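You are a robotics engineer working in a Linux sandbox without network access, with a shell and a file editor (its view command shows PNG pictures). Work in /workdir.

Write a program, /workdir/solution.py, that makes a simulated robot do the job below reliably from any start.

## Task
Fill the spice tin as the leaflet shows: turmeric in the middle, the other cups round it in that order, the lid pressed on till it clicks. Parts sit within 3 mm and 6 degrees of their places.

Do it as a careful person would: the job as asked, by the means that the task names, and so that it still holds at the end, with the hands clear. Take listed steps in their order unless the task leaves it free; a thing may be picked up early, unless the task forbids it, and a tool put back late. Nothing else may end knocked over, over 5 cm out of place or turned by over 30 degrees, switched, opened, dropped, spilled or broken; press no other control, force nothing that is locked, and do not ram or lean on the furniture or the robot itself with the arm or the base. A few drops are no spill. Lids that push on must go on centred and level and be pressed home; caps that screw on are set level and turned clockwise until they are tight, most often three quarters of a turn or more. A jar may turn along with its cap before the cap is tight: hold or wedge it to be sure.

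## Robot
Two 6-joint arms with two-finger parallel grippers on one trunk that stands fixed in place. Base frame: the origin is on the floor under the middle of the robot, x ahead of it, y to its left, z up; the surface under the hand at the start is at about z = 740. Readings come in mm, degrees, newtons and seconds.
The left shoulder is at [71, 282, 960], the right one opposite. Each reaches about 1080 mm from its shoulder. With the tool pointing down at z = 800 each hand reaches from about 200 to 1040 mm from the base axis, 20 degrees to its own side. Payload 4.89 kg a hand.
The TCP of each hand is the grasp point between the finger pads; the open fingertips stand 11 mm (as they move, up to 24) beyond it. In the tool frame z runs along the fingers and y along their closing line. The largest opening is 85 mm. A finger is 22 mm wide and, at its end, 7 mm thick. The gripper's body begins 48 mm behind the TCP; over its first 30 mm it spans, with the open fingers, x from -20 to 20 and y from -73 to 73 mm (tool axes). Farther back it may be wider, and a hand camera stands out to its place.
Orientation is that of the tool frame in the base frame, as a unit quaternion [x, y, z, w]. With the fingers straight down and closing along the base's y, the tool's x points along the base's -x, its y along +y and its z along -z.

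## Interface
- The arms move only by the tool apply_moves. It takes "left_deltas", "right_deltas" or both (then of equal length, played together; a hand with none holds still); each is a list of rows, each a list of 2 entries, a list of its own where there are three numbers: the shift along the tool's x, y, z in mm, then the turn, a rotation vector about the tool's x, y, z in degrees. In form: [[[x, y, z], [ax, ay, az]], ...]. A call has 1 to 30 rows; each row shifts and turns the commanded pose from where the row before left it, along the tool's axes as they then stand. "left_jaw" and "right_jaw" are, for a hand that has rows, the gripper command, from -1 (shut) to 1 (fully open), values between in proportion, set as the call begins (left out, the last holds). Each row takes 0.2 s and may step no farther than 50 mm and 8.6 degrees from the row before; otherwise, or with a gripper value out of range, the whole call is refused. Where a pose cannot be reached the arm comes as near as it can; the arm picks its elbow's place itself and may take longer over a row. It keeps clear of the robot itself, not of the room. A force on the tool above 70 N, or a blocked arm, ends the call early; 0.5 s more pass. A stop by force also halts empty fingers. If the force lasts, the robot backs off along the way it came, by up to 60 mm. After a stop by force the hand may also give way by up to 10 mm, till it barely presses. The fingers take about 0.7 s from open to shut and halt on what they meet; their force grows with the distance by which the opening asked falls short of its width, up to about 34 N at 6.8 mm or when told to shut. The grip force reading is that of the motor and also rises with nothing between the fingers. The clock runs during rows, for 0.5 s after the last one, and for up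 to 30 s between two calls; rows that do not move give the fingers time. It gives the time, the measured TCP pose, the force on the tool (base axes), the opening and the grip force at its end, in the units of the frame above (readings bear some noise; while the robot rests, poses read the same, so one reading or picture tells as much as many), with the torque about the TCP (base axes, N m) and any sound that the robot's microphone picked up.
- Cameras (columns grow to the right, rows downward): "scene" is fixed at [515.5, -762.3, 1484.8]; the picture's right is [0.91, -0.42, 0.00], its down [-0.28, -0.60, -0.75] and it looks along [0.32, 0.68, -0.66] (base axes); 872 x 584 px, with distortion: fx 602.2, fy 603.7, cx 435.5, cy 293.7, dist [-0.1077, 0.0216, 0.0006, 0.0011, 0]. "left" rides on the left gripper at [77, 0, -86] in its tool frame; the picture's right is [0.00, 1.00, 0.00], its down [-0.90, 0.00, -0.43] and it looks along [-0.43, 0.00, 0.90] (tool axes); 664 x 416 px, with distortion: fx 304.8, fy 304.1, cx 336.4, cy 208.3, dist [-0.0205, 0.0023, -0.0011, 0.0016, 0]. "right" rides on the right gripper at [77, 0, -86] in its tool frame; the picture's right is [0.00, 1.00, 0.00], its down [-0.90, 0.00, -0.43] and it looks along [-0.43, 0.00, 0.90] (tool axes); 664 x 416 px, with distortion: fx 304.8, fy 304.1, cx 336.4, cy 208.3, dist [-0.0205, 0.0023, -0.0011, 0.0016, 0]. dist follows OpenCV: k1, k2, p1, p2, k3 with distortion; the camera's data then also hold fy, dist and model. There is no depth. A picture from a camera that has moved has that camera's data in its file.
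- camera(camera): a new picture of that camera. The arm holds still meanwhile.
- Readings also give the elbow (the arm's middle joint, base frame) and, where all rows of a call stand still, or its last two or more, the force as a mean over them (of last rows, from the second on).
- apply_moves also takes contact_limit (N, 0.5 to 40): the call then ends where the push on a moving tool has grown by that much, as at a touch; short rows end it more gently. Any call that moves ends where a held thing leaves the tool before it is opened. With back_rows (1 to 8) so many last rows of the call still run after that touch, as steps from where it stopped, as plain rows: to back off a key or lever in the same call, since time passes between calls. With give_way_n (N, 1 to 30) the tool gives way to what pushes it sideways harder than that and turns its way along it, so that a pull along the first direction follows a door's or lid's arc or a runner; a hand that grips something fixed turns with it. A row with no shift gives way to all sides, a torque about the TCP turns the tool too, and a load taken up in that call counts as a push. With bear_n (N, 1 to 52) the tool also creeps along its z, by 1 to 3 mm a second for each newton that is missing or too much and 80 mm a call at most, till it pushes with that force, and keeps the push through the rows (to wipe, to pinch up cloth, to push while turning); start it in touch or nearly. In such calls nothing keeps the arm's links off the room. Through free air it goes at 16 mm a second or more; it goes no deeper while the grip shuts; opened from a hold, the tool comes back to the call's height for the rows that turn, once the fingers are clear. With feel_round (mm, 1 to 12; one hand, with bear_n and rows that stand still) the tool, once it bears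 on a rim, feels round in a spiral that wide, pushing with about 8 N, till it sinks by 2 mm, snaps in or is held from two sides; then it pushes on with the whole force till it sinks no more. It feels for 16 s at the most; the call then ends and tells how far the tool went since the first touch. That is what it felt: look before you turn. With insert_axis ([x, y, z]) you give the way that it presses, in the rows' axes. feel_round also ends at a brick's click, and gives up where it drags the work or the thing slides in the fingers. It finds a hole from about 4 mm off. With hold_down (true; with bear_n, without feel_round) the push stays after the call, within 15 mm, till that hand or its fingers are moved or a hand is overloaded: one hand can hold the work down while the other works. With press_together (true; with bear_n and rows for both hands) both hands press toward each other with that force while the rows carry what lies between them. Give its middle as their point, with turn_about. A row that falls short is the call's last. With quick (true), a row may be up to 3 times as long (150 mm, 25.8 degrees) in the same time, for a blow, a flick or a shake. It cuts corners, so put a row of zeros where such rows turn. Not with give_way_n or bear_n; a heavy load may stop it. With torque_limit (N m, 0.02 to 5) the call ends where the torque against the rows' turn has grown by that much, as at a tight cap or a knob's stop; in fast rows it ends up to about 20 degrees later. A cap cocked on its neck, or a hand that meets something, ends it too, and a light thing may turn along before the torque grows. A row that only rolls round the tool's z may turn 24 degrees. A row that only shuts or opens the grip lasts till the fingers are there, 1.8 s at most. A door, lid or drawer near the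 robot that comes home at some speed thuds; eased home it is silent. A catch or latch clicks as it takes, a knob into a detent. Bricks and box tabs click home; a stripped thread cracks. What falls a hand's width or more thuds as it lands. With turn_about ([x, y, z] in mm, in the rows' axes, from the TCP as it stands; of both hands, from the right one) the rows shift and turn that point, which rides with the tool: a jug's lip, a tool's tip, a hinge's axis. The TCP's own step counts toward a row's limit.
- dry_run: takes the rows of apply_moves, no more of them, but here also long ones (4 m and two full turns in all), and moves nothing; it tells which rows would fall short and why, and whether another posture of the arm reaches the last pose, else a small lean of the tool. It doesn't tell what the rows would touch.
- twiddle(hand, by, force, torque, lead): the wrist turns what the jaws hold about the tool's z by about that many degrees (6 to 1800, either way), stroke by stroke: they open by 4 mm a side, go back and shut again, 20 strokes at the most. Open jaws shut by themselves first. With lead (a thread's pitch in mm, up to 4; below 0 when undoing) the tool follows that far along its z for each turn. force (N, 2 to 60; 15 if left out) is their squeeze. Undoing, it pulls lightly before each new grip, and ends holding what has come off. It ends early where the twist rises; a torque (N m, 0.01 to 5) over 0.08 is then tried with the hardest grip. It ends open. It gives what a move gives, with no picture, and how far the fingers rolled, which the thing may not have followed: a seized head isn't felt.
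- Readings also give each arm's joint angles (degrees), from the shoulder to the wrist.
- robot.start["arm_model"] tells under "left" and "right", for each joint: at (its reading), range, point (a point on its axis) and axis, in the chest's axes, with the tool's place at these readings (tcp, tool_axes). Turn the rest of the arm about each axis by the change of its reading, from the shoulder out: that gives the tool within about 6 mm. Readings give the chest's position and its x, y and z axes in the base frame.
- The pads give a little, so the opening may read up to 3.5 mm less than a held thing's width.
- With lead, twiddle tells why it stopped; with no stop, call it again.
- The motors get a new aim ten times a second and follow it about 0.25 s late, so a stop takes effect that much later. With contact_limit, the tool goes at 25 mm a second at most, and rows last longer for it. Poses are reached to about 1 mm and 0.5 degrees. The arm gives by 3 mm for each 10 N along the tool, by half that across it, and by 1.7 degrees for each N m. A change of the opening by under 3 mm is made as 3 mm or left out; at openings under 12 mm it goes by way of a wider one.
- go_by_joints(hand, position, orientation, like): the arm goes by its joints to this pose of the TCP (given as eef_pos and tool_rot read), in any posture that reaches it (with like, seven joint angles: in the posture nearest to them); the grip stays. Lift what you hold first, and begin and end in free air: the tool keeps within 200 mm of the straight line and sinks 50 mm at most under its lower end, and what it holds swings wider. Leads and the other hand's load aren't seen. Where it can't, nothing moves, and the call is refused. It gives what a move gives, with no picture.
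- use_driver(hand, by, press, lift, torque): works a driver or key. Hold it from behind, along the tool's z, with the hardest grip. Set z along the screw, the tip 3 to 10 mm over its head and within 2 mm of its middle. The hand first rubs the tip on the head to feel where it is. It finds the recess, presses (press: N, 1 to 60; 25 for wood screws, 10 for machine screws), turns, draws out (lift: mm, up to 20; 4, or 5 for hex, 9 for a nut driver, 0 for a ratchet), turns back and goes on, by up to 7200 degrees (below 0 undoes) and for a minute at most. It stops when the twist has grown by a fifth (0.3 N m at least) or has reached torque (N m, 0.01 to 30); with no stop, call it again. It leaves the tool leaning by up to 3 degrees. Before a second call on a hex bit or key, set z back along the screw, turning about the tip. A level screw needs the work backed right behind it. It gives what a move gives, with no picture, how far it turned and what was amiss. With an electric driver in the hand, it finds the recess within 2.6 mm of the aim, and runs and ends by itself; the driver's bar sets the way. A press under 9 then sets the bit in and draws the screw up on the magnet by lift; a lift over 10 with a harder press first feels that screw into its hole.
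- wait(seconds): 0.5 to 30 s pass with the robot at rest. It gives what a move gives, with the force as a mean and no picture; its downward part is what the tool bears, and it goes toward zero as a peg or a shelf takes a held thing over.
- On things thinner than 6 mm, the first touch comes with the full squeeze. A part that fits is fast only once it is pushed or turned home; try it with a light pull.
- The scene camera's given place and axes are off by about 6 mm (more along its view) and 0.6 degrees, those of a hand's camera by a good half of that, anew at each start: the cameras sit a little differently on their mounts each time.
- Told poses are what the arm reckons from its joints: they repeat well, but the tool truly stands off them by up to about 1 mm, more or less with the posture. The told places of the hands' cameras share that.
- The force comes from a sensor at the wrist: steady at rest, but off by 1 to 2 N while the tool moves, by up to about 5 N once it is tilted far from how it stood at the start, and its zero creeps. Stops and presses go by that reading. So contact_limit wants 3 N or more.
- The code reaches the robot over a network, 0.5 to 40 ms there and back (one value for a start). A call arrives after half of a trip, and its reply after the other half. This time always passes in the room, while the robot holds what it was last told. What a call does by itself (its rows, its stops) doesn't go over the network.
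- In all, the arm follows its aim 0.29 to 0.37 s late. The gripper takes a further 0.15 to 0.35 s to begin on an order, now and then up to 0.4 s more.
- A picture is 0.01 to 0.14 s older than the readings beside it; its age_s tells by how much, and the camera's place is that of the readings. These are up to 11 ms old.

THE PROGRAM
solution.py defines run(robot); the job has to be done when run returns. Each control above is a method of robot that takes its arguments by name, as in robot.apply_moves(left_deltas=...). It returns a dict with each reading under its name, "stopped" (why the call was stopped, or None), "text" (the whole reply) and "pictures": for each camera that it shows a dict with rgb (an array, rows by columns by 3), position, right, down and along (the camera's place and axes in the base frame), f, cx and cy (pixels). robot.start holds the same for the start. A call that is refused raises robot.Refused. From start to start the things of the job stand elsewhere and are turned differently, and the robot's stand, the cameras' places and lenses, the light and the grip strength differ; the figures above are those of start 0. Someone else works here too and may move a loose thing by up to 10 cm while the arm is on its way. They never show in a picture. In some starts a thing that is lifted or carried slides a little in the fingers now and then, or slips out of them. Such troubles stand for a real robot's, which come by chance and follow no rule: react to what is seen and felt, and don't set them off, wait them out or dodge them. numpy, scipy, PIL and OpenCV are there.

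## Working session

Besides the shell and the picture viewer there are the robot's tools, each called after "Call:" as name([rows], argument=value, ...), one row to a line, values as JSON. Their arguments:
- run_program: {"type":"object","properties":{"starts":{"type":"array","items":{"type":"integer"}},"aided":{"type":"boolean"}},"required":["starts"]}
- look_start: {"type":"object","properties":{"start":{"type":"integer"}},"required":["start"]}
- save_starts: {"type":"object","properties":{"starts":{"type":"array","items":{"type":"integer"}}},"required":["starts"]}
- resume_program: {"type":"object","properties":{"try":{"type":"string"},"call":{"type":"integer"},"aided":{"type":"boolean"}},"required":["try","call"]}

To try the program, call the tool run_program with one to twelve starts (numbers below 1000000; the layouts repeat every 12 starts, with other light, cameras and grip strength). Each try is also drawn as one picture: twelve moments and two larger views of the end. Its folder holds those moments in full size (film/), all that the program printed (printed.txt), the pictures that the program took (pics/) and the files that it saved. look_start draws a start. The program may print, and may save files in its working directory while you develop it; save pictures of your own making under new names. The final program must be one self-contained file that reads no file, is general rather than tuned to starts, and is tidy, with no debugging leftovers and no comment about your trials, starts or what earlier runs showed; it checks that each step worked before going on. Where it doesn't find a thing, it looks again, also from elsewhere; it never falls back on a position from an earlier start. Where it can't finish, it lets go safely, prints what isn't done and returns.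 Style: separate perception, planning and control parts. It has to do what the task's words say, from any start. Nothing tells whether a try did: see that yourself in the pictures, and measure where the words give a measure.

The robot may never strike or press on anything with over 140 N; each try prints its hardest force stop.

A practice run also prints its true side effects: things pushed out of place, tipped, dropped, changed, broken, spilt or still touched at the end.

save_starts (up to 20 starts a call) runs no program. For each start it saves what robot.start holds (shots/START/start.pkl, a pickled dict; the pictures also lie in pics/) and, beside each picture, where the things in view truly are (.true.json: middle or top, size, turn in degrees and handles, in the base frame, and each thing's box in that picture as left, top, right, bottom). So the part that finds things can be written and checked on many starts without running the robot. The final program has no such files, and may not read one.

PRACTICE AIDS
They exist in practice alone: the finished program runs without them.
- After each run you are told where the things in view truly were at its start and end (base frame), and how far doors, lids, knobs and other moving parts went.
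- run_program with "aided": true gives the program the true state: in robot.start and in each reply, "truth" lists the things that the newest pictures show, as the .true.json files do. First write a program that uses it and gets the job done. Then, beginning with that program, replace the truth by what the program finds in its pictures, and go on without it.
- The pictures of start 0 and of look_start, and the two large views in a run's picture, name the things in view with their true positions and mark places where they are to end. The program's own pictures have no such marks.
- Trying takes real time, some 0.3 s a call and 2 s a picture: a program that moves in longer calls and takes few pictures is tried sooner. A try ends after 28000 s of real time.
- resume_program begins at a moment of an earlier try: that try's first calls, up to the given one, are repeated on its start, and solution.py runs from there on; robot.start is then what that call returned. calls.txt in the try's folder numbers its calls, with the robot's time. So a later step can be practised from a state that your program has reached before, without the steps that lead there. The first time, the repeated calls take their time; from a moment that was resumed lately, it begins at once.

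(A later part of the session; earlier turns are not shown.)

```bash
cd /workdir; cat $(ls -d runs/* | tail -1)/printed.txt | cut -c1-200
```

```text
   #5 fit_tin [792.69  -1.5    1.91] d[ 2.14 -0.71 -0.57] sup 0.31/181 ([801.0, 5.0, 764.0], 0, -88.0)
   #5 fit_tin [806.1    4.96   2.31] d[ 0.55 -0.25 -0.17] sup 0.98/565 ([801.0, 5.0, 764.0], 0, -88.0)
   #7 fit_tin [805.86   5.03   1.98] d[-0.24  0.07 -0.33] sup 0.32/177 ([801.0, 5.0, 764.0], 0, -88.0)
   #7 fit_tin [801.54   9.77   2.37] d[-0.06  0.31  0.05] sup 0.78/432 ([801.0, 5.0, 764.0], 0, -88.0)
   #9 fit_tin [801.34   8.93   2.44] d[-0.2  -0.84  0.07] sup 0.25/137 ([801.0, 5.0, 764.0], 0, -88.0)
   #9 fit_tin [803.28  -0.65   2.32] d[ 0.24  0.08 -0.04] sup 0.81/453 ([801.0, 5.0, 764.0], 0, -88.0)
   #9 fit_mount [800.59   4.16   3.34   1.84  -5.54  -1.2   -0.14   0.14  -1.04] d[-3.05 -0.53  1.02] sup 0.93/1560 ([801.0, 5.0, 764.0], 0, -88.0)
#12 PLAN turmeric [689.87 254.35] Transfer(grip=Grip(hand='left', tilt=0.0, depth=15.0), pick_heading=np.float64(-4.0), place_heading=np.float64(-20.0), rest=None)
   #14 fit_tin [801.98   4.01   2.33] d[ 1.38 -0.15 -1.01] sup 0.98/564 ([801.0, 5.0, 764.0], 0, -88.0)
   #16 fit_tin [801.     5.53   2.35] d[-0.98  1.53  0.01] sup 0.87/484 ([801.0, 5.0, 764.0], 0, -88.0)
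   #18 fit_tin [800.22   2.57   2.4 ] d[-0.78 -2.96  0.05] sup 0.86/477 ([801.0, 5.0, 764.0], 0, -88.0)
   #18 fit_mount [800.03   4.21   1.78   0.53  -1.4    0.03   0.05  -0.34   0.51] d[-1.04  0.17 -0.62] sup 0.95/1598 ([801.0, 5.0, 764.0], 0, -88.0)
   #24 fit_cup [690.27 249.67  23.53] d[-0.38 -0.82  0.53] sup 0.86/62 
   #27 fit_held_cup [-1.5   0.28  0.98  0.62] d[-1.5   0.28  0.98] sup 0.99/71 
   #27 fit_tin [800.16   4.24   1.76] d[ 0.14  0.02 -0.02] sup 0.98/386 ([801.0, 5.0, 764.0], 0, -88.0)
   #30 fit_held_cup [ 0.81 -0.39  0.14 -1.34] d[ 0.81 -0.39  0.14] sup 0.89/64 
   #30 fit_tin [799.91   4.01   1.77] d[-0.26 -0.22  0.01] sup 0.78/250 ([801.0, 5.0, 764.0], 0, -88.0)
   #32 lowered foot [800.03   3.63 743.79] met False
   #34 fit_held_cup [-0.25  0.01 -0.19 -0.01] d[-0.25  0.01 -0.19] sup 0.86/62 
   #34 fit_tin [800.02   4.15   1.73] d[ 0.12  0.14 -0.04] sup 0.81/252 ([801.0, 5.0, 764.0], 0, -88.0)
   #36 lowered foot [800.48   4.15 744.09] met False
   #38 fit_held_cup [0.32 0.11 0.02 0.04] d[0.32 0.11 0.02] sup 0.88/63 
   #38 fit_tin [800.08   4.14   1.74] d[ 0.06 -0.01  0.01] sup 0.79/247 ([801.0, 5.0, 764.0], 0, -88.0)
   #40 lowered foot [801.39   3.7  743.97] met False
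   #42 fit_held_cup [ 0.06 -0.12  0.07  0.04] d[ 0.06 -0.12  0.07] sup 0.86/62 
   #42 fit_tin [799.96   4.26   1.79] d[-0.12  0.12  0.05] sup 0.83/263 ([801.0, 5.0, 764.0], 0, -88.0)
   #44 lowered foot [799.05   4.29 744.1 ] met False
   #46 fit_held_cup [-0.13  0.13 -0.39  0.08] d[-0.13  0.13 -0.39] sup 0.88/63 
   #46 fit_tin [798.95   4.28   1.71] d[-1.01  0.02 -0.07] sup 0.80/245 ([800.0, 5.0, 764.0], 0, -88.0)
   #48 lowered foot [799.04   4.63 744.3 ] met False
   #50 fit_held_cup [-0.11  0.18  0.28 -0.05] d[-0.11  0.18  0.28] sup 0.86/62 
   #50 fit_tin [798.55   4.93   1.72] d[-0.4   0.66  0.  ] sup 0.78/243 ([799.0, 5.0, 764.0], 0, -88.0)
   #52 lowered foot [799.06   3.81 744.02] met False
   #54 fit_held_cup [ 0.21 -0.31  0.04  0.02] d[ 0.21 -0.31  0.04] sup 0.89/64 
   #54 fit_tin [798.24   4.94   1.75] d[-0.31  0.01  0.03] sup 0.82/255 ([799.0, 5.0, 764.0], 0, -88.0)
   #56 left [799.6, 5.0, 800.1] F[-0.8, 0.7, 0.7] w47.6 ['stopped in row 5 (left the force on the tool changed by as much as w']
   #56 lowered foot [800.24   3.62 755.78] met True
   #58 fit_held_cup [-0.08  0.    0.36  0.08] d[-0.08  0.    0.36] sup 0.90/65 
   #58 fit_tin [798.26   4.72   1.73] d[ 0.01 -0.22 -0.02] sup 0.83/292 ([799.0, 5.0, 764.0], 0, -88.0)
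   #60 left [799.9, 6.9, 800.4] F[-0.7, -0.5, -0.5] w47.6 ['stopped in row 7 (left the force on the tool changed by as much as w']
   #60 lowered foot [800.66   5.5  755.73] met True
   #62 fit_held_cup [-0.17 -0.   -0.09 -0.13] d[-0.17 -0.   -0.09] sup 0.82/59 
   #62 fit_tin [798.3    4.78   1.73] d[ 0.05  0.06 -0.  ] sup 0.83/289 ([799.0, 5.0, 764.0], 0, -88.0)
   #64 left [798.1, 7.8, 800.7] F[0.1, -0.6, -1.0] w47.6 ['stopped in row 8 (left the force on the tool changed by as much as w']
   #64 lowered foot [799.1    6.31 756.12] met True
   #66 fit_held_cup [-0.14  0.05  0.1  -0.06] d[-0.14  0.05  0.1 ] sup 0.85/61 
   #66 fit_tin [798.17   5.26   1.74] d[-0.13  0.48  0.01] sup 0.79/266 ([799.0, 6.0, 764.0], 0, -88.0)
   #68 left [795.9, 10.2, 802.9] F[0.3, 0.1, -0.2] w47.6 ['stopped in row 6 (left the force on the tool changed by as much as w']
   #68 lowered foot [797.08   8.69 758.22] met True
   #70 fit_held_cup [-0.24  0.2  -0.27  1.16] d[-0.24  0.2  -0.27] sup 0.76/55 
   #70 fit_tin [798.22   5.3    1.73] d[ 0.05  0.04 -0.02] sup 0.85/275 ([799.0, 6.0, 764.0], 0, -88.0)
   #72 left [795.0, 7.3, 802.1] F[0.7, 0.5, -0.4] w47.6 ['stopped in row 7 (left the force on the tool changed by as much as w']
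   #72 lowered foot [795.75   6.16 757.69] met True
   #74 fit_held_cup [-0.69  0.14 -0.27  3.76] d[-0.69  0.14 -0.27] sup 0.81/58 
   #74 fit_tin [798.16   5.45   1.73] d[-0.06  0.14  0.  ] sup 0.84/267 ([799.0, 6.0, 764.0], 0, -88.0)
   #76 left [797.3, 6.0, 800.0] F[2.2, 0.5, 0.6] w47.6 ['stopped in row 7 (left the force on the tool changed by as much as w']
   #76 lowered foot [796.49   5.6  755.93] met True
   #78 fit_held_cup [ 0.31 -0.26  0.35 -1.1 ] d[ 0.31 -0.26  0.35] sup 0.78/56 
   #78 fit_tin [798.11   5.29   1.72] d[-0.06 -0.15 -0.  ] sup 0.79/249 ([799.0, 6.0, 764.0], 0, -88.0)
   #80 left [798.5, 3.9, 801.4] F[0.4, 1.1, 0.9] w47.6 ['stopped in row 7 (left the force on the tool changed by as much as w']
   #80 lowered foot [797.91   3.13 756.94] met True
   #82 fit_held_cup [ 0.26  0.01 -0.01 -0.06] d[ 0.26  0.01 -0.01] sup 0.74/53 
   #82 fit_tin [798.22   5.27   1.72] d[ 0.11 -0.02 -0.  ] sup 0.83/278 ([799.0, 6.0, 764.0], 0, -88.0)
   #84 left [800.8, 4.2, 801.5] F[-0.5, -0.3, 0.3] w47.6 ['stopped in row 7 (left the force on the tool changed by as much as w']
   #84 lowered foot [800.     3.51 757.05] met True
   #88 fit_held_cup [-0.99 -0.    0.07  0.29] d[-0.99 -0.    0.07] sup 0.90/65 
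   #89 left [688.2, 255.1, 783.3] F[0.3, -0.3, -0.1] w47.6 ['stopped in row 14 (lef: the force on the tool changed by as much as ']
turmeric: the turmeric doesn't go into its place
#94 PLAN turmeric [688.15 257.97] Transfer(grip=Grip(hand='left', tilt=0.0, depth=15.0), pick_heading=np.float64(-4.0), place_heading=np.float64(-20.0), rest=None)
   #100 fit_cup [688.26 253.24  23.49] d[-0.48 -0.81  0.49] sup 0.92/66 
   #103 fit_held_cup [-1.85  0.02  0.97  0.49] d[-1.85  0.02  0.97] sup 0.96/69 
   #103 fit_tin [798.49   5.41   1.74] d[0.27 0.14 0.03] sup 0.94/367 ([799.0, 6.0, 764.0], 0, -88.0)
   #106 fit_held_cup [ 0.79 -0.2  -0.04 -1.2 ] d[ 0.79 -0.2  -0.04] sup 0.92/66 
   #106 fit_tin [797.95   5.09   1.72] d[-0.54 -0.32 -0.02] sup 0.82/261 ([799.0, 6.0, 764.0], 0, -88.0)
   #107 lowered foot [798.41   5.14 744.07] met False
   #109 fit_held_cup [0.12 0.13 0.03 0.13] d[0.12 0.13 0.03] sup 0.89/64 
   #109 fit_tin [798.14   5.29   1.74] d[0.19 0.2  0.02] sup 0.79/244 ([799.0, 6.0, 764.0], 0, -88.0)
   #110 left [797.6, 6.5, 788.7] F[0.4, -0.3, 0.3] w47.6 ['stopped in row 9 (left the force on the tool changed by as much as w']
   #110 lowered foot [798.36   4.94 744.04] met True
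   #114 fit_tin [798.04   5.49   1.74] d[-0.1  0.2 -0. ] sup 0.89/433 ([799.0, 6.0, 764.0], 0, -88.0)
#116 PLAN chilli [1010.33  -78.82] Transfer(grip=Grip(hand='right', tilt=-25.0, depth=15.0), pick_heading=np.float64(-156.0), place_heading=np.float64(156.0), rest=None)
   #123 fit_cup [1008.48  -79.82   23.28] d[-0.2  -0.78  0.28] sup 0.89/64 
   #125 right [882.8, -79.9, 847.6] F[0.2, -0.6, -0.8] w14.3 ['stopped in row 16 (right hand): the held thing left the tool; the commanded pose is now the measured one']
chilli: the cup has left the fingers
#129 PLAN chilli [979.2  -54.41] Transfer(grip=Grip(hand='right', tilt=22.0, depth=15.0), pick_heading=np.float64(12.0), place_heading=np.float64(16.0), rest=None)
   #136 fit_cup [977.02 -53.97  22.81] d[-0.49 -0.08 -0.19] sup 0.96/69 
   #139 fit_held_cup [ 1.02 -0.21 -1.26  0.36] d[ 1.02 -0.21 -1.26] sup 0.96/69 
   #139 fit_tin [798.8    3.85   3.63] d[ 0.76 -1.65  1.88] sup 0.72/245 ([799.0, 6.0, 764.0], 0, -88.0)
   #142 fit_held_cup [-0.45  0.45  0.82 -0.32] d[-0.45  0.45  0.82] sup 0.93/67 
   #142 fit_tin [798.78   5.2    3.12] d[-0.01  1.35 -0.5 ] sup 0.55/153 ([799.0, 6.0, 764.0], 0, -88.0)
   #144 lowered foot [858.71   8.95 745.32] met False
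   #146 fit_held_cup [-0.2  -0.19 -0.12  0.57] d[-0.2  -0.19 -0.12] sup 0.92/66 
   #146 fit_tin [799.02   5.3    3.09] d[ 0.24  0.1  -0.04] sup 0.53/142 ([799.0, 6.0, 764.0], 0, -88.0)
   #148 right [854.7, 6.9, 788.9] F[0.7, -0.1, 1.5] w47.9 ['stopped in row 9 (righ: the force on the tool changed by as much as ']
   #148 lowered foot [858.83   8.19 745.51] met True
   #152 fit_tin [799.09   4.01   3.52] d[ 0.07 -1.29  0.44] sup 0.67/250 ([799.0, 6.0, 764.0], 0, -88.0)
#154 PLAN salt [791.77 316.19] Transfer(grip=Grip(hand='left', tilt=8.0, depth=15.0), pick_heading=np.float64(4.0), place_heading=np.float64(-68.0), rest=None)
   #160 fit_cup [791.58 311.59  23.43] d[ 0.49 -0.74  0.43] sup 0.90/65 
   #161 left [789.7, 312.3, 847.8] F[0.6, -0.4, 0.4] w25.5 ['stopped in row 6 (left hand): the held thing left the tool; the commanded pose is now the measured one']
salt: the cup has left the fingers
#165 PLAN salt [791.36 309.82] Transfer(grip=Grip(hand='left', tilt=8.0, depth=15.0), pick_heading=np.float64(0.0), place_heading=np.float64(-68.0), rest=None)
   #171 fit_cup [790.85 305.11  23.5 ] d[ 0.14 -0.84  0.5 ] sup 0.92/66 
salt: what the fingers hold doesn't look like the salt
#175 PLAN salt [791.37 308.79] Transfer(grip=Grip(hand='left', tilt=8.0, depth=15.0), pick_heading=np.float64(0.0), place_heading=np.float64(-68.0), rest=None)
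   #181 fit_cup [774.23 306.12  22.33] d[-0.8   0.42 -0.67] sup 0.51/37 
   #184 fit_held_cup [-4.22 -0.82  5.96 -7.85] d[-4.22 -0.82  5.96] sup 0.67/48 
   #184 fit_tin [799.01   5.67   1.7 ] d[-0.08  1.66 -1.82] sup 0.74/277 ([799.0, 6.0, 764.0], 0, -88.0)
   #187 fit_held_cup [-0.19  0.22  0.84 -2.32] d[-0.19  0.22  0.84] sup 0.53/38 
   #187 fit_tin [798.67   5.65   1.65] d[-0.34 -0.02 -0.05] sup 0.73/293 ([799.0, 6.0, 764.0], 0, -88.0)
   #189 left [828.5, -40.0, 805.7] F[-0.3, 0.1, -0.1] w46.5 ['stopped in row 9 (left the force on the tool changed by as much as w']
   #189 lowered foot [830.76 -46.69 754.38] met True
   #191 fit_held_cup [-0.54 -0.15 -0.35  1.37] d[-0.54 -0.15 -0.35] sup 0.58/42 
   #191 fit_tin [798.93   5.46   1.66] d[ 0.26 -0.19  0.01] sup 0.73/284 ([799.0, 6.0, 764.0], 0, -88.0)
   #193 left [828.9, -39.4, 805.8] F[0.5, 0.3, 0.6] w46.5 ['stopped in row 9 (left the force on the tool changed by as much as w']
   #193 lowered foot [830.62 -45.63 754.78] met True
   #195 fit_held_cup [ 0.91  0.22 -0.55 -2.55] d[ 0.91  0.22 -0.55] sup 0.49/35 
   #195 fit_tin [798.65   5.72   1.64] d[-0.27  0.26 -0.02] sup 0.75/285 ([799.0, 6.0, 764.0], 0, -88.0)
   #197 left [829.1, -40.4, 805.7] F[-0.5, 0.1, 0.1] w46.5 ['stopped in row 8 (left the force on the tool changed by as much as w']
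   #197 lowered foot [830.8  -46.49 754.66] met True
   #199 fit_held_cup [ 1.17  0.02 -2.04  3.18] d[ 1.17  0.02 -2.04] sup 0.56/40 
   #199 fit_tin [798.71   5.45   1.62] d[ 0.06 -0.27 -0.02] sup 0.70/265 ([799.0, 6.0, 764.0], 0, -88.0)
   #201 left [829.5, -40.9, 805.8] F[-0.7, 3.0, 0.4] w46.5 ['stopped in row 8 (left the force on the tool changed by as much as w']
   #201 lowered foot [829.96 -43.94 756.81] met True
   #203 fit_held_cup [-0.96  0.11  1.54 -1.6 ] d[-0.96  0.11  1.54] sup 0.53/38 
   #203 fit_tin [798.78   5.34   1.66] d[ 0.07 -0.11  0.03] sup 0.71/271 ([799.0, 5.0, 764.0], 0, -88.0)
   #205 left [830.7, -40.5, 805.7] F[-0.2, 0.7, 1.6] w46.5 ['stopped in row 7 (left the force on the tool changed by as much as w']
   #205 lowered foot [832.12 -45.44 755.15] met True
   #207 fit_held_cup [ 0.7  -0.11 -1.22  0.69] d[ 0.7  -0.11 -1.22] sup 0.54/39 
   #207 fit_tin [799.09   5.04   1.72] d[ 0.31 -0.3   0.06] sup 0.76/287 ([799.0, 5.0, 764.0], 0, -88.0)
   #209 left [827.7, -42.8, 805.8] F[0.1, 1.1, 0.4] w46.5 ['stopped in row 8 (left the force on the tool changed by as much as w']
   #209 lowered foot [828.57 -46.7  756.47] met True
   #211 fit_held_cup [-2.12 -0.05  2.99 -1.74] d[-2.12 -0.05  2.99] sup 0.65/47 
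   #211 fit_tin [799.56   3.84   1.59] d[ 0.46 -1.2  -0.13] sup 0.69/273 ([800.0, 4.0, 764.0], 0, -88.0)
   #213 left [830.0, -43.2, 805.8] F[0.7, -0.1, 0.3] w46.5 ['stopped in row 7 (left the force on the tool changed by as much as w']
   #213 lowered foot [831.99 -50.1  753.48] met True
   #215 fit_held_cup [ 0.51  0.39 -0.35  0.74] d[ 0.51  0.39 -0.35] sup 0.57/41 
   #215 fit_tin [800.06   3.14   1.79] d[ 0.5 -0.7  0.2] sup 0.66/262 ([800.0, 3.0, 764.0], 0, -87.0)
   #217 left [832.4, -42.7, 805.9] F[-1.5, 3.3, 0.8] w46.5 ['stopped in row 9 (left the force on the tool changed by as much as w']
   #217 lowered foot [834.38 -48.53 753.93] met True
   #219 fit_held_cup [-0.47 -0.06  0.24  0.14] d[-0.47 -0.06  0.24] sup 0.58/42 
   #219 fit_tin [800.32   2.29   1.92] d[ 0.26 -0.85  0.13] sup 0.65/258 ([800.0, 3.0, 764.0], 0, -87.0)
   #221 left [833.1, -41.8, 805.7] F[-0.2, -0.5, 0.3] w46.5 ['stopped in row 8 (left the force on the tool changed by as much as w']
   #221 lowered foot [835.16 -48.   753.5 ] met True
   #223 fit_held_cup [ 0.76 -0.29  0.89 -3.71] d[ 0.76 -0.29  0.89] sup 0.60/43 
   #223 fit_tin [800.15   2.55   1.89] d[-0.17  0.26 -0.03] sup 0.67/270 ([800.0, 3.0, 764.0], 0, -87.0)
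   #225 left [831.2, -38.3, 805.6] F[0.2, -0.3, 1.0] w46.5 ['stopped in row 9 (left the force on the tool changed by as much as w']
   #225 lowered foot [833.81 -46.31 752.6 ] met True
   #227 fit_held_cup [ 0.8  -0.05 -0.69 -3.36] d[ 0.8  -0.05 -0.69] sup 0.62/45 
   #227 fit_tin [800.23   2.44   1.94] d[ 0.08 -0.11  0.05] sup 0.69/275 ([800.0, 3.0, 764.0], 0, -87.0)
   #229 left [827.0, -35.3, 803.6] F[0.1, 0.2, 0.5] w46.5 ['stopped in row 10 (lef: the force on the tool changed by as much as ']
   #229 lowered foot [830.01 -44.58 751.47] met True
   #233 fit_tin [800.17   2.42   1.93] d[-0.06 -0.02 -0.  ] sup 0.72/353 ([800.0, 3.0, 764.0], 0, -87.0)
#236 PLAN mustard [955.2  311.26] Transfer(grip=Grip(hand='left', tilt=0.0, depth=15.0), pick_heading=np.float64(0.0), place_heading=np.float64(-128.0), rest=None)
   #242 fit_cup [952.82 306.34  23.04] d[-0.5  -0.89  0.04] sup 0.76/55 
   #245 fit_held_cup [-1.72  0.96  1.41 -0.44] d[-1.72  0.96  1.41] sup 0.90/65 
   #245 fit_tin [800.15   1.82   1.93] d[-0.02 -0.6   0.  ] sup 0.73/305 ([800.0, 3.0, 764.0], 0, -87.0)
   #248 fit_held_cup [-0.09  0.15 -0.41  0.29] d[-0.09  0.15 -0.41] sup 0.86/62 
   #248 fit_tin [800.22   1.7    2.  ] d[ 0.07 -0.11  0.07] sup 0.67/237 ([800.0, 3.0, 764.0], 0, -87.0)
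   #250 lowered foot [771.73 -51.52 744.59] met False
   #252 fit_held_cup [-0.04 -0.17  0.35 -0.14] d[-0.04 -0.17  0.35] sup 0.83/60 
< truncated lines 162-385 >
..., 801.9] F[-3.7, 0.3, 1.7] w47.2 ['stopped in row 7 (left the force on the tool changed by as much as w']
   #558 lowered foot [768.99  54.83 756.38] met True
   #560 fit_held_cup [ 0.07 -0.09 -0.4  -0.05] d[ 0.07 -0.09 -0.4 ] sup 0.88/63 
   #560 fit_tin [798.11   2.54   1.22] d[-0.17 -0.07 -0.03] sup 0.76/284 ([799.0, 3.0, 764.0], 0, -88.0)
   #562 left [767.8, 54.5, 799.5] F[-2.4, -3.0, -1.3] w47.2 ['stopped in row 8 (left the force on the tool changed by as much as w']
   #562 lowered foot [767.25  55.62 754.38] met True
   #566 fit_held_cup [ 0.46 -0.77 -0.54 -1.27] d[ 0.46 -0.77 -0.54] sup 0.83/60 
   #567 left [849.9, 404.9, 783.8] F[-0.6, -0.8, 0.4] w47.2 ['stopped in row 14 (lef: the force on the tool changed by as much as ']
fennel: the fennel doesn't go into its place
#572 PLAN fennel [850.89 409.24] Transfer(grip=Grip(hand='left', tilt=0.0, depth=15.0), pick_heading=np.float64(8.0), place_heading=np.float64(104.0), rest=None)
   #578 fit_cup [849.34 402.69  23.47] d[-0.45 -1.06  0.47] sup 0.85/61 
   #581 fit_held_cup [-1.48  1.15  2.33  0.17] d[-1.48  1.15  2.33] sup 0.90/65 
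   #581 fit_tin [798.05   2.9    1.23] d[-0.06  0.36  0.01] sup 0.82/346 ([799.0, 3.0, 764.0], 0, -88.0)
   #584 fit_held_cup [-0.13 -0.24  0.15 -0.12] d[-0.13 -0.24  0.15] sup 0.90/65 
   #584 fit_tin [798.22   2.83   1.14] d[ 0.16 -0.08 -0.09] sup 0.75/268 ([799.0, 3.0, 764.0], 0, -88.0)
   #586 lowered foot [767.32  54.62 743.4 ] met False
   #588 fit_held_cup [ 0.16  0.08  0.4  -0.05] d[0.16 0.08 0.4 ] sup 0.93/67 
   #588 fit_tin [798.3    2.59   1.16] d[ 0.08 -0.24  0.02] sup 0.70/247 ([799.0, 3.0, 764.0], 0, -88.0)
   #590 left [767.9, 53.2, 801.2] F[-1.2, -0.2, -1.1] w47.2 ['stopped in row 6 (left the force on the tool changed by as much as w']
   #590 lowered foot [767.4   54.33 754.6 ] met True
   #592 fit_held_cup [-0.02 -0.12 -0.2  -0.09] d[-0.02 -0.12 -0.2 ] sup 0.90/65 
   #592 fit_tin [798.43   2.65   1.18] d[0.14 0.06 0.02] sup 0.74/266 ([799.0, 3.0, 764.0], 0, -88.0)
   #594 lowered foot [767.17  55.58 743.1 ] met False
   #596 fit_held_cup [ 0.26  0.14 -0.14  0.13] d[ 0.26  0.14 -0.14] sup 0.93/67 
   #596 fit_tin [798.18   2.62   1.14] d[-0.26 -0.02 -0.05] sup 0.77/282 ([799.0, 3.0, 764.0], 0, -88.0)
   #598 left [767.7, 52.5, 801.9] F[-1.2, -0.3, 0.3] w47.2 ['stopped in row 7 (left the force on the tool changed by as much as w']
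   #598 lowered foot [767.31  53.32 755.64] met True
   #600 fit_held_cup [-0.19 -0.08  0.11  0.05] d[-0.19 -0.08  0.11] sup 0.92/66 
   #600 fit_tin [798.19   2.87   1.16] d[0.02 0.25 0.02] sup 0.73/263 ([799.0, 3.0, 764.0], 0, -88.0)
   #602 lowered foot [766.15  54.29 743.23] met False
   #604 fit_held_cup [ 0.09  0.07 -0.13 -0.02] d[ 0.09  0.07 -0.13] sup 0.93/67 
   #604 fit_tin [798.29   2.56   1.21] d[ 0.09 -0.31  0.05] sup 0.74/271 ([799.0, 3.0, 764.0], 0, -88.0)
   #606 left [768.8, 53.8, 802.0] F[-3.7, 0.2, 2.1] w47.2 ['stopped in row 6 (left the force on the tool changed by as much as w']
   #606 lowered foot [768.28  54.68 755.76] met True
   #608 fit_held_cup [-0.17 -0.06  0.51 -0.11] d[-0.17 -0.06  0.51] sup 0.93/67 
   #608 fit_tin [798.61   2.57   1.22] d[0.32 0.01 0.01] sup 0.65/242 ([799.0, 3.0, 764.0], 0, -88.0)
   #610 lowered foot [766.7   55.94 742.75] met False
   #612 fit_held_cup [ 0.04  0.04 -0.35 -0.19] d[ 0.04  0.04 -0.35] sup 0.93/67 
   #612 fit_tin [798.16   2.76   1.2 ] d[-0.45  0.19 -0.02] sup 0.77/290 ([799.0, 3.0, 764.0], 0, -88.0)
   #614 lowered foot [765.67  55.13 743.19] met False
   #616 fit_held_cup [-0.12 -0.11  0.12  0.08] d[-0.12 -0.11  0.12] sup 0.93/67 
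   #616 fit_tin [798.11   2.79   1.32] d[-0.05  0.03  0.12] sup 0.74/276 ([799.0, 3.0, 764.0], 0, -88.0)
   #618 left [765.7, 52.7, 801.3] F[2.7, 0.8, -1.4] w47.2 ['stopped in row 7 (left the force on the tool changed by as much as w']
   #618 lowered foot [765.53  54.09 754.77] met True
   #620 fit_held_cup [-0.19  0.02 -0.27  0.04] d[-0.19  0.02 -0.27] sup 0.90/65 
   #620 fit_tin [797.91   2.64   1.52] d[-0.2  -0.15  0.2 ] sup 0.67/251 ([799.0, 3.0, 764.0], 0, -88.0)
   #622 left [766.1, 51.5, 802.4] F[-1.5, 2.0, 2.0] w47.2 ['stopped in row 7 (left the force on the tool changed by as much as w']
   #622 lowered foot [765.67  53.09 756.15] met True
   #624 fit_held_cup [ 0.14  0.13  0.2  -0.  ] d[0.14 0.13 0.2 ] sup 0.94/68 
   #624 fit_tin [797.75   2.51   1.54] d[-0.16 -0.13  0.02] sup 0.74/265 ([799.0, 3.0, 764.0], 0, -87.0)
   #626 left [767.5, 49.0, 804.5] F[-0.2, 0.0, 0.7] w47.2 ['stopped in row 6 (left the force on the tool changed by as much as w']
   #626 lowered foot [766.99  50.29 758.05] met True
   #628 fit_held_cup [0.28 0.31 0.08 0.41] d[0.28 0.31 0.08] sup 0.93/67 
   #628 fit_tin [797.65   2.39   1.54] d[-0.1  -0.12  0.  ] sup 0.68/244 ([799.0, 3.0, 764.0], 0, -87.0)
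   #630 left [769.5, 51.2, 804.5] F[-0.5, -0.8, 0.7] w47.2 ['stopped in row 6 (left the force on the tool changed by as much as w']
   #630 lowered foot [768.82  51.88 757.98] met True
   #632 fit_held_cup [ 0.22 -0.58  0.18 -0.12] d[ 0.22 -0.58  0.18] sup 0.92/66 
   #632 fit_tin [798.08   2.3    1.53] d[ 0.43 -0.09 -0.01] sup 0.63/225 ([799.0, 3.0, 764.0], 0, -87.0)
   #634 left [770.6, 53.2, 804.4] F[-0.6, -0.6, 0.7] w47.2 ['stopped in row 6 (left the force on the tool changed by as much as w']
   #634 lowered foot [770.51  53.88 757.7 ] met True
   #636 fit_held_cup [-0.41  0.22 -0.59  0.05] d[-0.41  0.22 -0.59] sup 0.94/68 
   #636 fit_tin [797.73   2.61   1.52] d[-0.34  0.31 -0.01] sup 0.76/286 ([799.0, 3.0, 764.0], 0, -87.0)
   #638 left [767.5, 54.5, 802.3] F[-1.8, -0.9, 0.7] w47.2 ['stopped in row 7 (left the force on the tool changed by as much as w']
   #638 lowered foot [767.06  55.42 756.19] met True
   #642 fit_held_cup [ 0.9  -1.12 -0.84 -1.3 ] d[ 0.9  -1.12 -0.84] sup 0.83/60 
   #643 left [850.8, 410.1, 798.1] F[-0.2, -0.5, 2.3] w47.6 ['stopped in row 13 (lef: the force on the tool changed by as much as ']
fennel: the cup didn't come to stand on the table
#647 PLAN fennel [849.56 429.32] Transfer(grip=Grip(hand='left', tilt=0.0, depth=15.0), pick_heading=np.float64(12.0), place_heading=np.float64(104.0), rest=None)
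   #653 fit_cup [848.54 422.09  23.55] d[-0.15 -1.6   0.55] sup 0.83/60 
   #656 fit_held_cup [-0.72  0.74  0.52  1.24] d[-0.72  0.74  0.52] sup 0.88/63 
   #656 fit_tin [797.65   2.38   1.59] d[-0.09 -0.24  0.07] sup 0.82/344 ([799.0, 3.0, 764.0], 0, -88.0)
   #659 fit_held_cup [ 0.09  0.08 -0.06  0.12] d[ 0.09  0.08 -0.06] sup 0.78/56 
   #659 fit_tin [797.75   2.18   1.5 ] d[ 0.11 -0.2  -0.09] sup 0.76/267 ([799.0, 3.0, 764.0], 0, -88.0)
   #661 left [766.6, 53.3, 788.8] F[-0.4, -1.1, 0.3] w47.9 ['stopped in row 11 (lef: the force on the tool changed by as much as ']
   #661 lowered foot [766.25  53.66 744.75] met True
   #665 fit_tin [797.64   2.49   1.61] d[-0.11  0.31  0.11] sup 0.79/360 ([799.0, 3.0, 764.0], 0, -88.0)
#667 PLAN cumin [774.4  158.68] Transfer(grip=Grip(hand='left', tilt=0.0, depth=9.0), pick_heading=np.float64(-28.0), place_heading=np.float64(60.0), rest=None)
   #673 fit_cup [773.64 155.64  23.1 ] d[-0.23 -0.74  0.1 ] sup 0.82/59 
   #676 fit_held_cup [ 0.23  0.71  0.3  -0.44] d[0.23 0.71 0.3 ] sup 0.92/66 
   #676 fit_tin [797.73   3.5    1.74] d[0.09 1.01 0.13] sup 0.77/314 ([799.0, 3.0, 764.0], 0, -88.0)
   #679 fit_held_cup [ 0.11 -0.28  0.56 -0.05] d[ 0.11 -0.28  0.56] sup 0.86/62 
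   #679 fit_tin [798.06   3.2    1.67] d[ 0.32 -0.29 -0.07] sup 0.69/235 ([799.0, 3.0, 764.0], 0, -88.0)
   #681 lowered foot [826.2   55.75 744.14] met False
   #683 fit_held_cup [ 0.38  0.71 -0.12 -0.18] d[ 0.38  0.71 -0.12] sup 0.85/61 
   #683 fit_tin [797.43   3.11   1.65] d[-0.63 -0.1  -0.02] sup 0.70/237 ([799.0, 3.0, 764.0], 0, -88.0)
   #684 lowered foot [825.9   56.2  744.37] met False
   #686 fit_held_cup [ 0.28 -0.87 -0.13  0.11] d[ 0.28 -0.87 -0.13] sup 0.79/57 
   #686 fit_tin [797.74   2.8    1.67] d[ 0.31 -0.31  0.03] sup 0.70/234 ([799.0, 3.0, 764.0], 0, -88.0)
   #688 lowered foot [827.19  56.33 744.61] met False
   #690 fit_held_cup [-0.87  0.14  0.39 -0.11] d[-0.87  0.14  0.39] sup 0.79/57 
   #690 fit_tin [797.76   3.08   1.6 ] d[ 0.02  0.29 -0.07] sup 0.70/241 ([799.0, 3.0, 764.0], 0, -88.0)
   #692 lowered foot [826.91  55.49 744.1 ] met False
   #694 fit_held_cup [ 0.14  0.28 -0.31  0.01] d[ 0.14  0.28 -0.31] sup 0.85/61 
   #694 fit_tin [797.72   3.28   1.64] d[-0.04  0.19  0.04] sup 0.72/252 ([799.0, 3.0, 764.0], 0, -88.0)
   #696 lowered foot [825.63  56.67 744.41] met False
   #698 fit_held_cup [0.29 0.06 0.24 0.11] d[0.29 0.06 0.24] sup 0.86/62 
   #698 fit_tin [797.28   3.23   1.88] d[-0.44 -0.05  0.24] sup 0.68/230 ([798.0, 3.0, 764.0], 0, -87.0)
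   #700 left [827.4, 56.1, 806.9] F[-1.3, 0.3, 0.3] w46.5 ['stopped in row 5 (left the force on the tool changed by as much as w']
   #700 lowered foot [827.    55.57 756.68] met True
   #702 fit_held_cup [-0.15  0.04 -0.07 -0.24] d[-0.15  0.04 -0.07] sup 0.86/62 
   #702 fit_tin [797.15   3.34   1.85] d[-0.13  0.11 -0.03] sup 0.71/249 ([798.0, 3.0, 764.0], 0, -87.0)
   #704 left [826.6, 58.4, 807.2] F[-1.4, -2.8, 1.2] w46.5 ['stopped in row 7 (left the force on the tool changed by as much as w']
   #704 lowered foot [826.42  57.99 757.05] met True
   #706 fit_held_cup [-0.14 -0.04 -0.05 -0.03] d[-0.14 -0.04 -0.05] sup 0.81/58 
   #706 fit_tin [797.34   3.27   1.79] d[ 0.18 -0.07 -0.06] sup 0.70/247 ([798.0, 3.0, 764.0], 0, -87.0)
   #708 lowered foot [825.81  57.91 744.39] met False
   #710 fit_held_cup [0.34 0.1  0.07 0.26] d[0.34 0.1  0.07] sup 0.85/61 
   #710 fit_tin [796.78   3.46   1.89] d[-0.55  0.19  0.1 ] sup 0.72/253 ([798.0, 4.0, 764.0], 0, -87.0)
   #712 left [824.0, 57.5, 806.2] F[1.6, -0.5, -0.6] w46.5 ['stopped in row 6 (left the force on the tool changed by as much as w']
   #712 lowered foot [823.9   56.87 756.03] met True
   #714 fit_held_cup [-0.06  0.03  0.02  0.07] d[-0.06  0.03  0.02] sup 0.82/59 
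   #714 fit_tin [796.9    3.66   2.1 ] d[0.11 0.2  0.21] sup 0.70/247 ([798.0, 4.0, 764.0], 0, -87.0)
   #716 left [822.9, 56.1, 807.7] F[0.9, 1.0, 0.1] w46.5 ['stopped in row 7 (left the force on the tool changed by as much as w']
   #716 lowered foot [823.01  55.51 757.51] met True
   #718 fit_held_cup [-0.01 -0.06 -0.37 -0.04] d[-0.01 -0.06 -0.37] sup 0.82/59 
   #718 fit_tin [797.04   3.63   2.2 ] d[ 0.14 -0.02  0.1 ] sup 0.68/239 ([798.0, 4.0, 764.0], 0, -87.0)
   #720 left [824.9, 55.6, 806.8] F[-0.7, 2.2, 0.9] w46.5 ['stopped in row 7 (left the force on the tool changed by as much as w']
   #720 lowered foot [824.67  55.12 756.98] met True
   #722 fit_held_cup [-0.05 -0.27  0.25 -0.08] d[-0.05 -0.27  0.25] sup 0.85/61 
   #722 fit_tin [796.93   3.53   2.18] d[-0.11 -0.1  -0.01] sup 0.69/247 ([798.0, 4.0, 764.0], 0, -87.0)
   #724 left [825.8, 55.0, 807.4] F[-0.7, 0.0, 0.8] w46.5 ['stopped in row 6 (left the force on the tool changed by as much as w']
   #724 lowered foot [825.85  54.48 757.33] met True
   #726 fit_held_cup [0.12 0.29 0.   0.17] d[0.12 0.29 0.  ] sup 0.88/63 
   #726 fit_tin [796.88   3.57   2.1 ] d[-0.05  0.04 -0.08] sup 0.72/254 ([798.0, 4.0, 764.0], 0, -87.0)
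   #728 left [827.3, 56.3, 807.7] F[-1.1, -0.5, 0.2] w46.5 ['stopped in row 7 (left the force on the tool changed by as much as w']
   #728 lowered foot [826.95  55.58 757.64] met True
   #730 fit_held_cup [-0.49 -0.35 -0.01 -0.15] d[-0.49 -0.35 -0.01] sup 0.82/59 
   #730 fit_tin [797.13   3.72   2.17] d[0.25 0.15 0.07] sup 0.72/255 ([798.0, 4.0, 764.0], 0, -87.0)
   #732 left [826.6, 57.5, 806.8] F[-1.2, -0.5, 0.6] w46.5 ['stopped in row 7 (left the force on the tool changed by as much as w']
   #732 lowered foot [826.79  57.2  756.74] met True
   #736 fit_held_cup [-0.65 -0.03  0.48 -2.02] d[-0.65 -0.03  0.48] sup 0.90/65 
   #737 left [774.7, 159.2, 790.2] F[-1.3, 0.1, 0.5] w46.5 ['stopped in row 14 (lef: the force on the tool changed by as much as ']
cumin: the cumin doesn't go into its place
#742 PLAN cumin [773.36 160.64] Transfer(grip=Grip(hand='left', tilt=0.0, depth=9.0), pick_heading=np.float64(-28.0), place_heading=np.float64(64.0), rest=None)
   #748 fit_cup [771.96 156.92  23.07] d[-0.71 -1.51  0.07] sup 0.86/62 
   #749 left [772.3, 157.9, 847.6] F[-0.4, -0.6, -0.3] w14.7 ['stopped in row 5 (left hand): the held thing left the tool; the commanded pose is now the measured one']
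cumin: the cup has left the fingers
#753 PLAN cumin [775.26 164.52] Transfer(grip=Grip(hand='left', tilt=0.0, depth=9.0), pick_heading=np.float64(-20.0), place_heading=np.float64(64.0), rest=None)
   #759 fit_cup [774.37 161.16  23.04] d[-0.62 -1.27  0.04] sup 0.90/65 
   #762 fit_held_cup [ 0.73  0.5  -0.07 -0.07] d[ 0.73  0.5  -0.07] sup 0.96/69 
   #762 fit_tin [796.94   3.78   2.22] d[-0.19  0.07  0.05] sup 0.76/309 ([798.0, 4.0, 764.0], 0, -87.0)
   #765 fit_held_cup [ 0.33  0.02 -0.06  0.24] d[ 0.33  0.02 -0.06] sup 0.90/65 
   #765 fit_tin [796.87   3.76   2.18] d[-0.06 -0.02 -0.04] sup 0.69/229 ([798.0, 4.0, 764.0], 0, -87.0)
   #767 lowered foot [824.65  55.9  745.03] met False
   #769 fit_held_cup [-0.02  0.08  0.14 -0.09] d[-0.02  0.08  0.14] sup 0.86/62 
   #769 fit_tin [796.72   3.57   2.07] d[-0.15 -0.19 -0.11] sup 0.76/252 ([798.0, 4.0, 764.0], 0, -87.0)
   #771 left [824.8, 57.8, 794.4] F[-0.4, -0.5, 0.8] w47.6 ['stopped in row 9 (left the force on the tool changed by as much as w']
   #771 lowered foot [824.59  56.66 744.88] met True
   #775 fit_tin [796.96   3.88   2.36] d[0.24 0.31 0.29] sup 0.76/332 ([798.0, 4.0, 764.0], 0, -87.0)
#777 PLAN lid [ 908.02 -335.02] Transfer(grip=Grip(hand='right', tilt=0.0, depth=15.0), pick_heading=np.float64(-4.0), place_heading=np.float64(20.0), rest=None)
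   #779 find_lid [ 905.96 -331.73] d[-0.57  0.3 ] sup 0.53/72 
   #783 find_lid [ 906.56 -330.37] d[ 0.61 -0.14] sup 0.55/52 
   #786 fit_held_lid [-0.11 -0.29  1.17  0.65] d[-0.11 -0.29  1.17] sup 0.85/80 
   #786 fit_tin [797.3    3.71   3.81] d[ 0.34 -0.17  1.46] sup 0.81/261 ([798.0, 4.0, 764.0], 0, -87.0)
   #789 fit_held_lid [-0.11  0.22 -0.02 -0.1 ] d[-0.11  0.22 -0.02] sup 0.89/84 
   #789 fit_tin [797.23   3.62   3.74] d[-0.07 -0.09 -0.08] sup 0.73/218 ([798.0, 4.0, 764.0], 0, -87.0)
   #791 lowered foot [797.91   4.17 778.96] met False
   #793 fit_held_lid [ 0.07 -0.   -0.68 -0.62] d[ 0.07 -0.   -0.68] sup 0.70/66 
   #793 fit_tin [797.54   3.81   3.72] d[ 0.32  0.19 -0.01] sup 0.70/207 ([798.0, 4.0, 764.0], 0, -87.0)
   #795 lowered foot [797.47   3.59 779.65] met False
   #797 fit_held_lid [ 0.18 -0.17  0.36 -0.12] d[ 0.18 -0.17  0.36] sup 0.69/64 
   #797 fit_tin [797.56   3.83   3.84] d[0.02 0.02 0.12] sup 0.68/190 ([798.0, 4.0, 764.0], 0, -87.0)
   #799 right [797.3, 3.1, 822.2] F[-2.1, -0.8, -0.3] w28.0 ['stopped in row 7 (righ: the force on the tool changed by as much as ']
   #799 lowered foot [798.25   3.86 779.38] met True
   #806 right [797.1, 3.1, 821.0] F[-7.7, -3.4, 15.3] w28.0 ['heard: snap']
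The tin is filled and its lid has clicked.
```

```bash
cd /workdir && cat build.sh && wc -l src/* && cat src/a_head.py
```

```text
#!/bin/bash
cd /workdir; cat src/a_head.py src/b_perception.py src/c_planning.py src/d_control.py > solution.py
[ "$1" = dev ] && cat src/z_dev.py >> solution.py
python3 -m py_compile solution.py
  101 src/a_head.py
  383 src/b_perception.py
  264 src/c_planning.py
  412 src/d_control.py
   50 src/z_dev.py
 1210 total
"""Fill the spice tin as its leaflet shows and press the lid on till it clicks.

Lengths are in mm, angles in degrees and places in the base frame, unless a name says otherwise.
"""
import itertools
from dataclasses import dataclass, field, replace

import cv2
import numpy as np
from scipy.optimize import least_squares, linear_sum_assignment
from scipy.spatial.transform import Rotation

# ======================================================================================
# The job and its parts
# ======================================================================================

# The leaflet's order: the middle seat first, then clockwise from the far side of the tin.
SPICES = ("turmeric", "chilli", "salt", "mustard", "lentil", "fennel", "cumin")

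TABLE_Z = 740.0
CUP_RADIUS, CUP_MOUTH, CUP_HEIGHT = 24.0, 23.0, 38.0
TIN_RADIUS, TIN_MOUTH, TIN_HEIGHT = 98.0, 97.0, 49.0
TIN_FLOOR, TRAY_HEIGHT, WELL_RADIUS, WELL_PITCH = 5.0, 18.5, 24.5, 60.0
LID_RADIUS, LID_HEIGHT, LID_RING_HEIGHT, PANE_RADIUS, KNOB_RADIUS = 101.5, 34.0, 12.0, 78.0, 14.0
LID_SEAT = 40.0  # height of the lid's lower edge when it lies on the tin

UP = np.array([0.0, 0.0, 1.0])


class Trouble(Exception):
    """A step didn't work; the message says what was seen or felt."""


def unit(degrees):
    """The level unit vector(s) with this bearing."""
    angle = np.radians(degrees)
    return np.stack([np.cos(angle), np.sin(angle)], axis=-1)


def bearing(vector):
    return np.degrees(np.arctan2(vector[..., 1], vector[..., 0]))


def wrap(degrees, period=360.0):
    return (degrees + period / 2) % period - period / 2


def distance(a, b):
    return float(np.linalg.norm(np.subtract(a, b)))


def above(xy, height):
    """The point at this height over the table."""
    return np.array([xy[0], xy[1], TABLE_Z + height])


def rotation(vector):
    return Rotation.from_rotvec(vector, degrees=True).as_matrix()


def turn_between(a, b):
    """The rotation vector, in the axes of a, that takes a to b."""
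    return Rotation.from_matrix(a.T @ b).as_rotvec(degrees=True)


@dataclass(frozen=True)
class Tin:
    xy: np.ndarray
    yaw: float  # bearing of the first seat of the ring

    def seat(self, spice):
        index = SPICES.index(spice)
        return self.xy + (WELL_PITCH * unit(self.yaw - 60.0 * (index - 1)) if index else 0.0)


def finger_reach(width):
    """How far the fingertips stand beyond the TCP at this opening."""
    return float(np.interp(width, [0, 20, 30, 48, 60, 85], [23.5, 23.8, 23.0, 20.8, 18.5, 10.5]))


def hand_blocks(width):
    """The hand as blocks in the tool frame, each from a lower to an upper face of four corners."""
    tip, half = finger_reach(width), width / 2

    def face(x0, x1, y0, y1, z):
        return [[x0, y0, z], [x1, y0, z], [x1, y1, z], [x0, y1, z]]

    finger = np.array([
        [face(-11, 11, half, half + 7.5, tip), face(-11, 11, half, half + 7.5, tip - 38)],
        [face(-7, 7, half + 7, half + 14, tip - 5), face(-13, 13, half, half + 35, tip - 46)],
        [face(-20, 20, half, half + 35, tip - 42), face(-20, 20, 0, 73, -90)],
    ])
    body = np.array([
        [face(-20, 20, -25, 25, -48), face(-38, 38, -42, 42, -100)],
        [face(-40, 40, -40, 40, -100), face(-45, 45, -45, 45, -290)],
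        [face(-58, -30, -20, 20, -82), face(-58, -30, -20, 20, -126)],
        [face(66, 100, -16, 16, -82), face(66, 106, -16, 16, -122)],
    ])
    return np.concatenate([finger, finger * [1, -1, 1], body])
```

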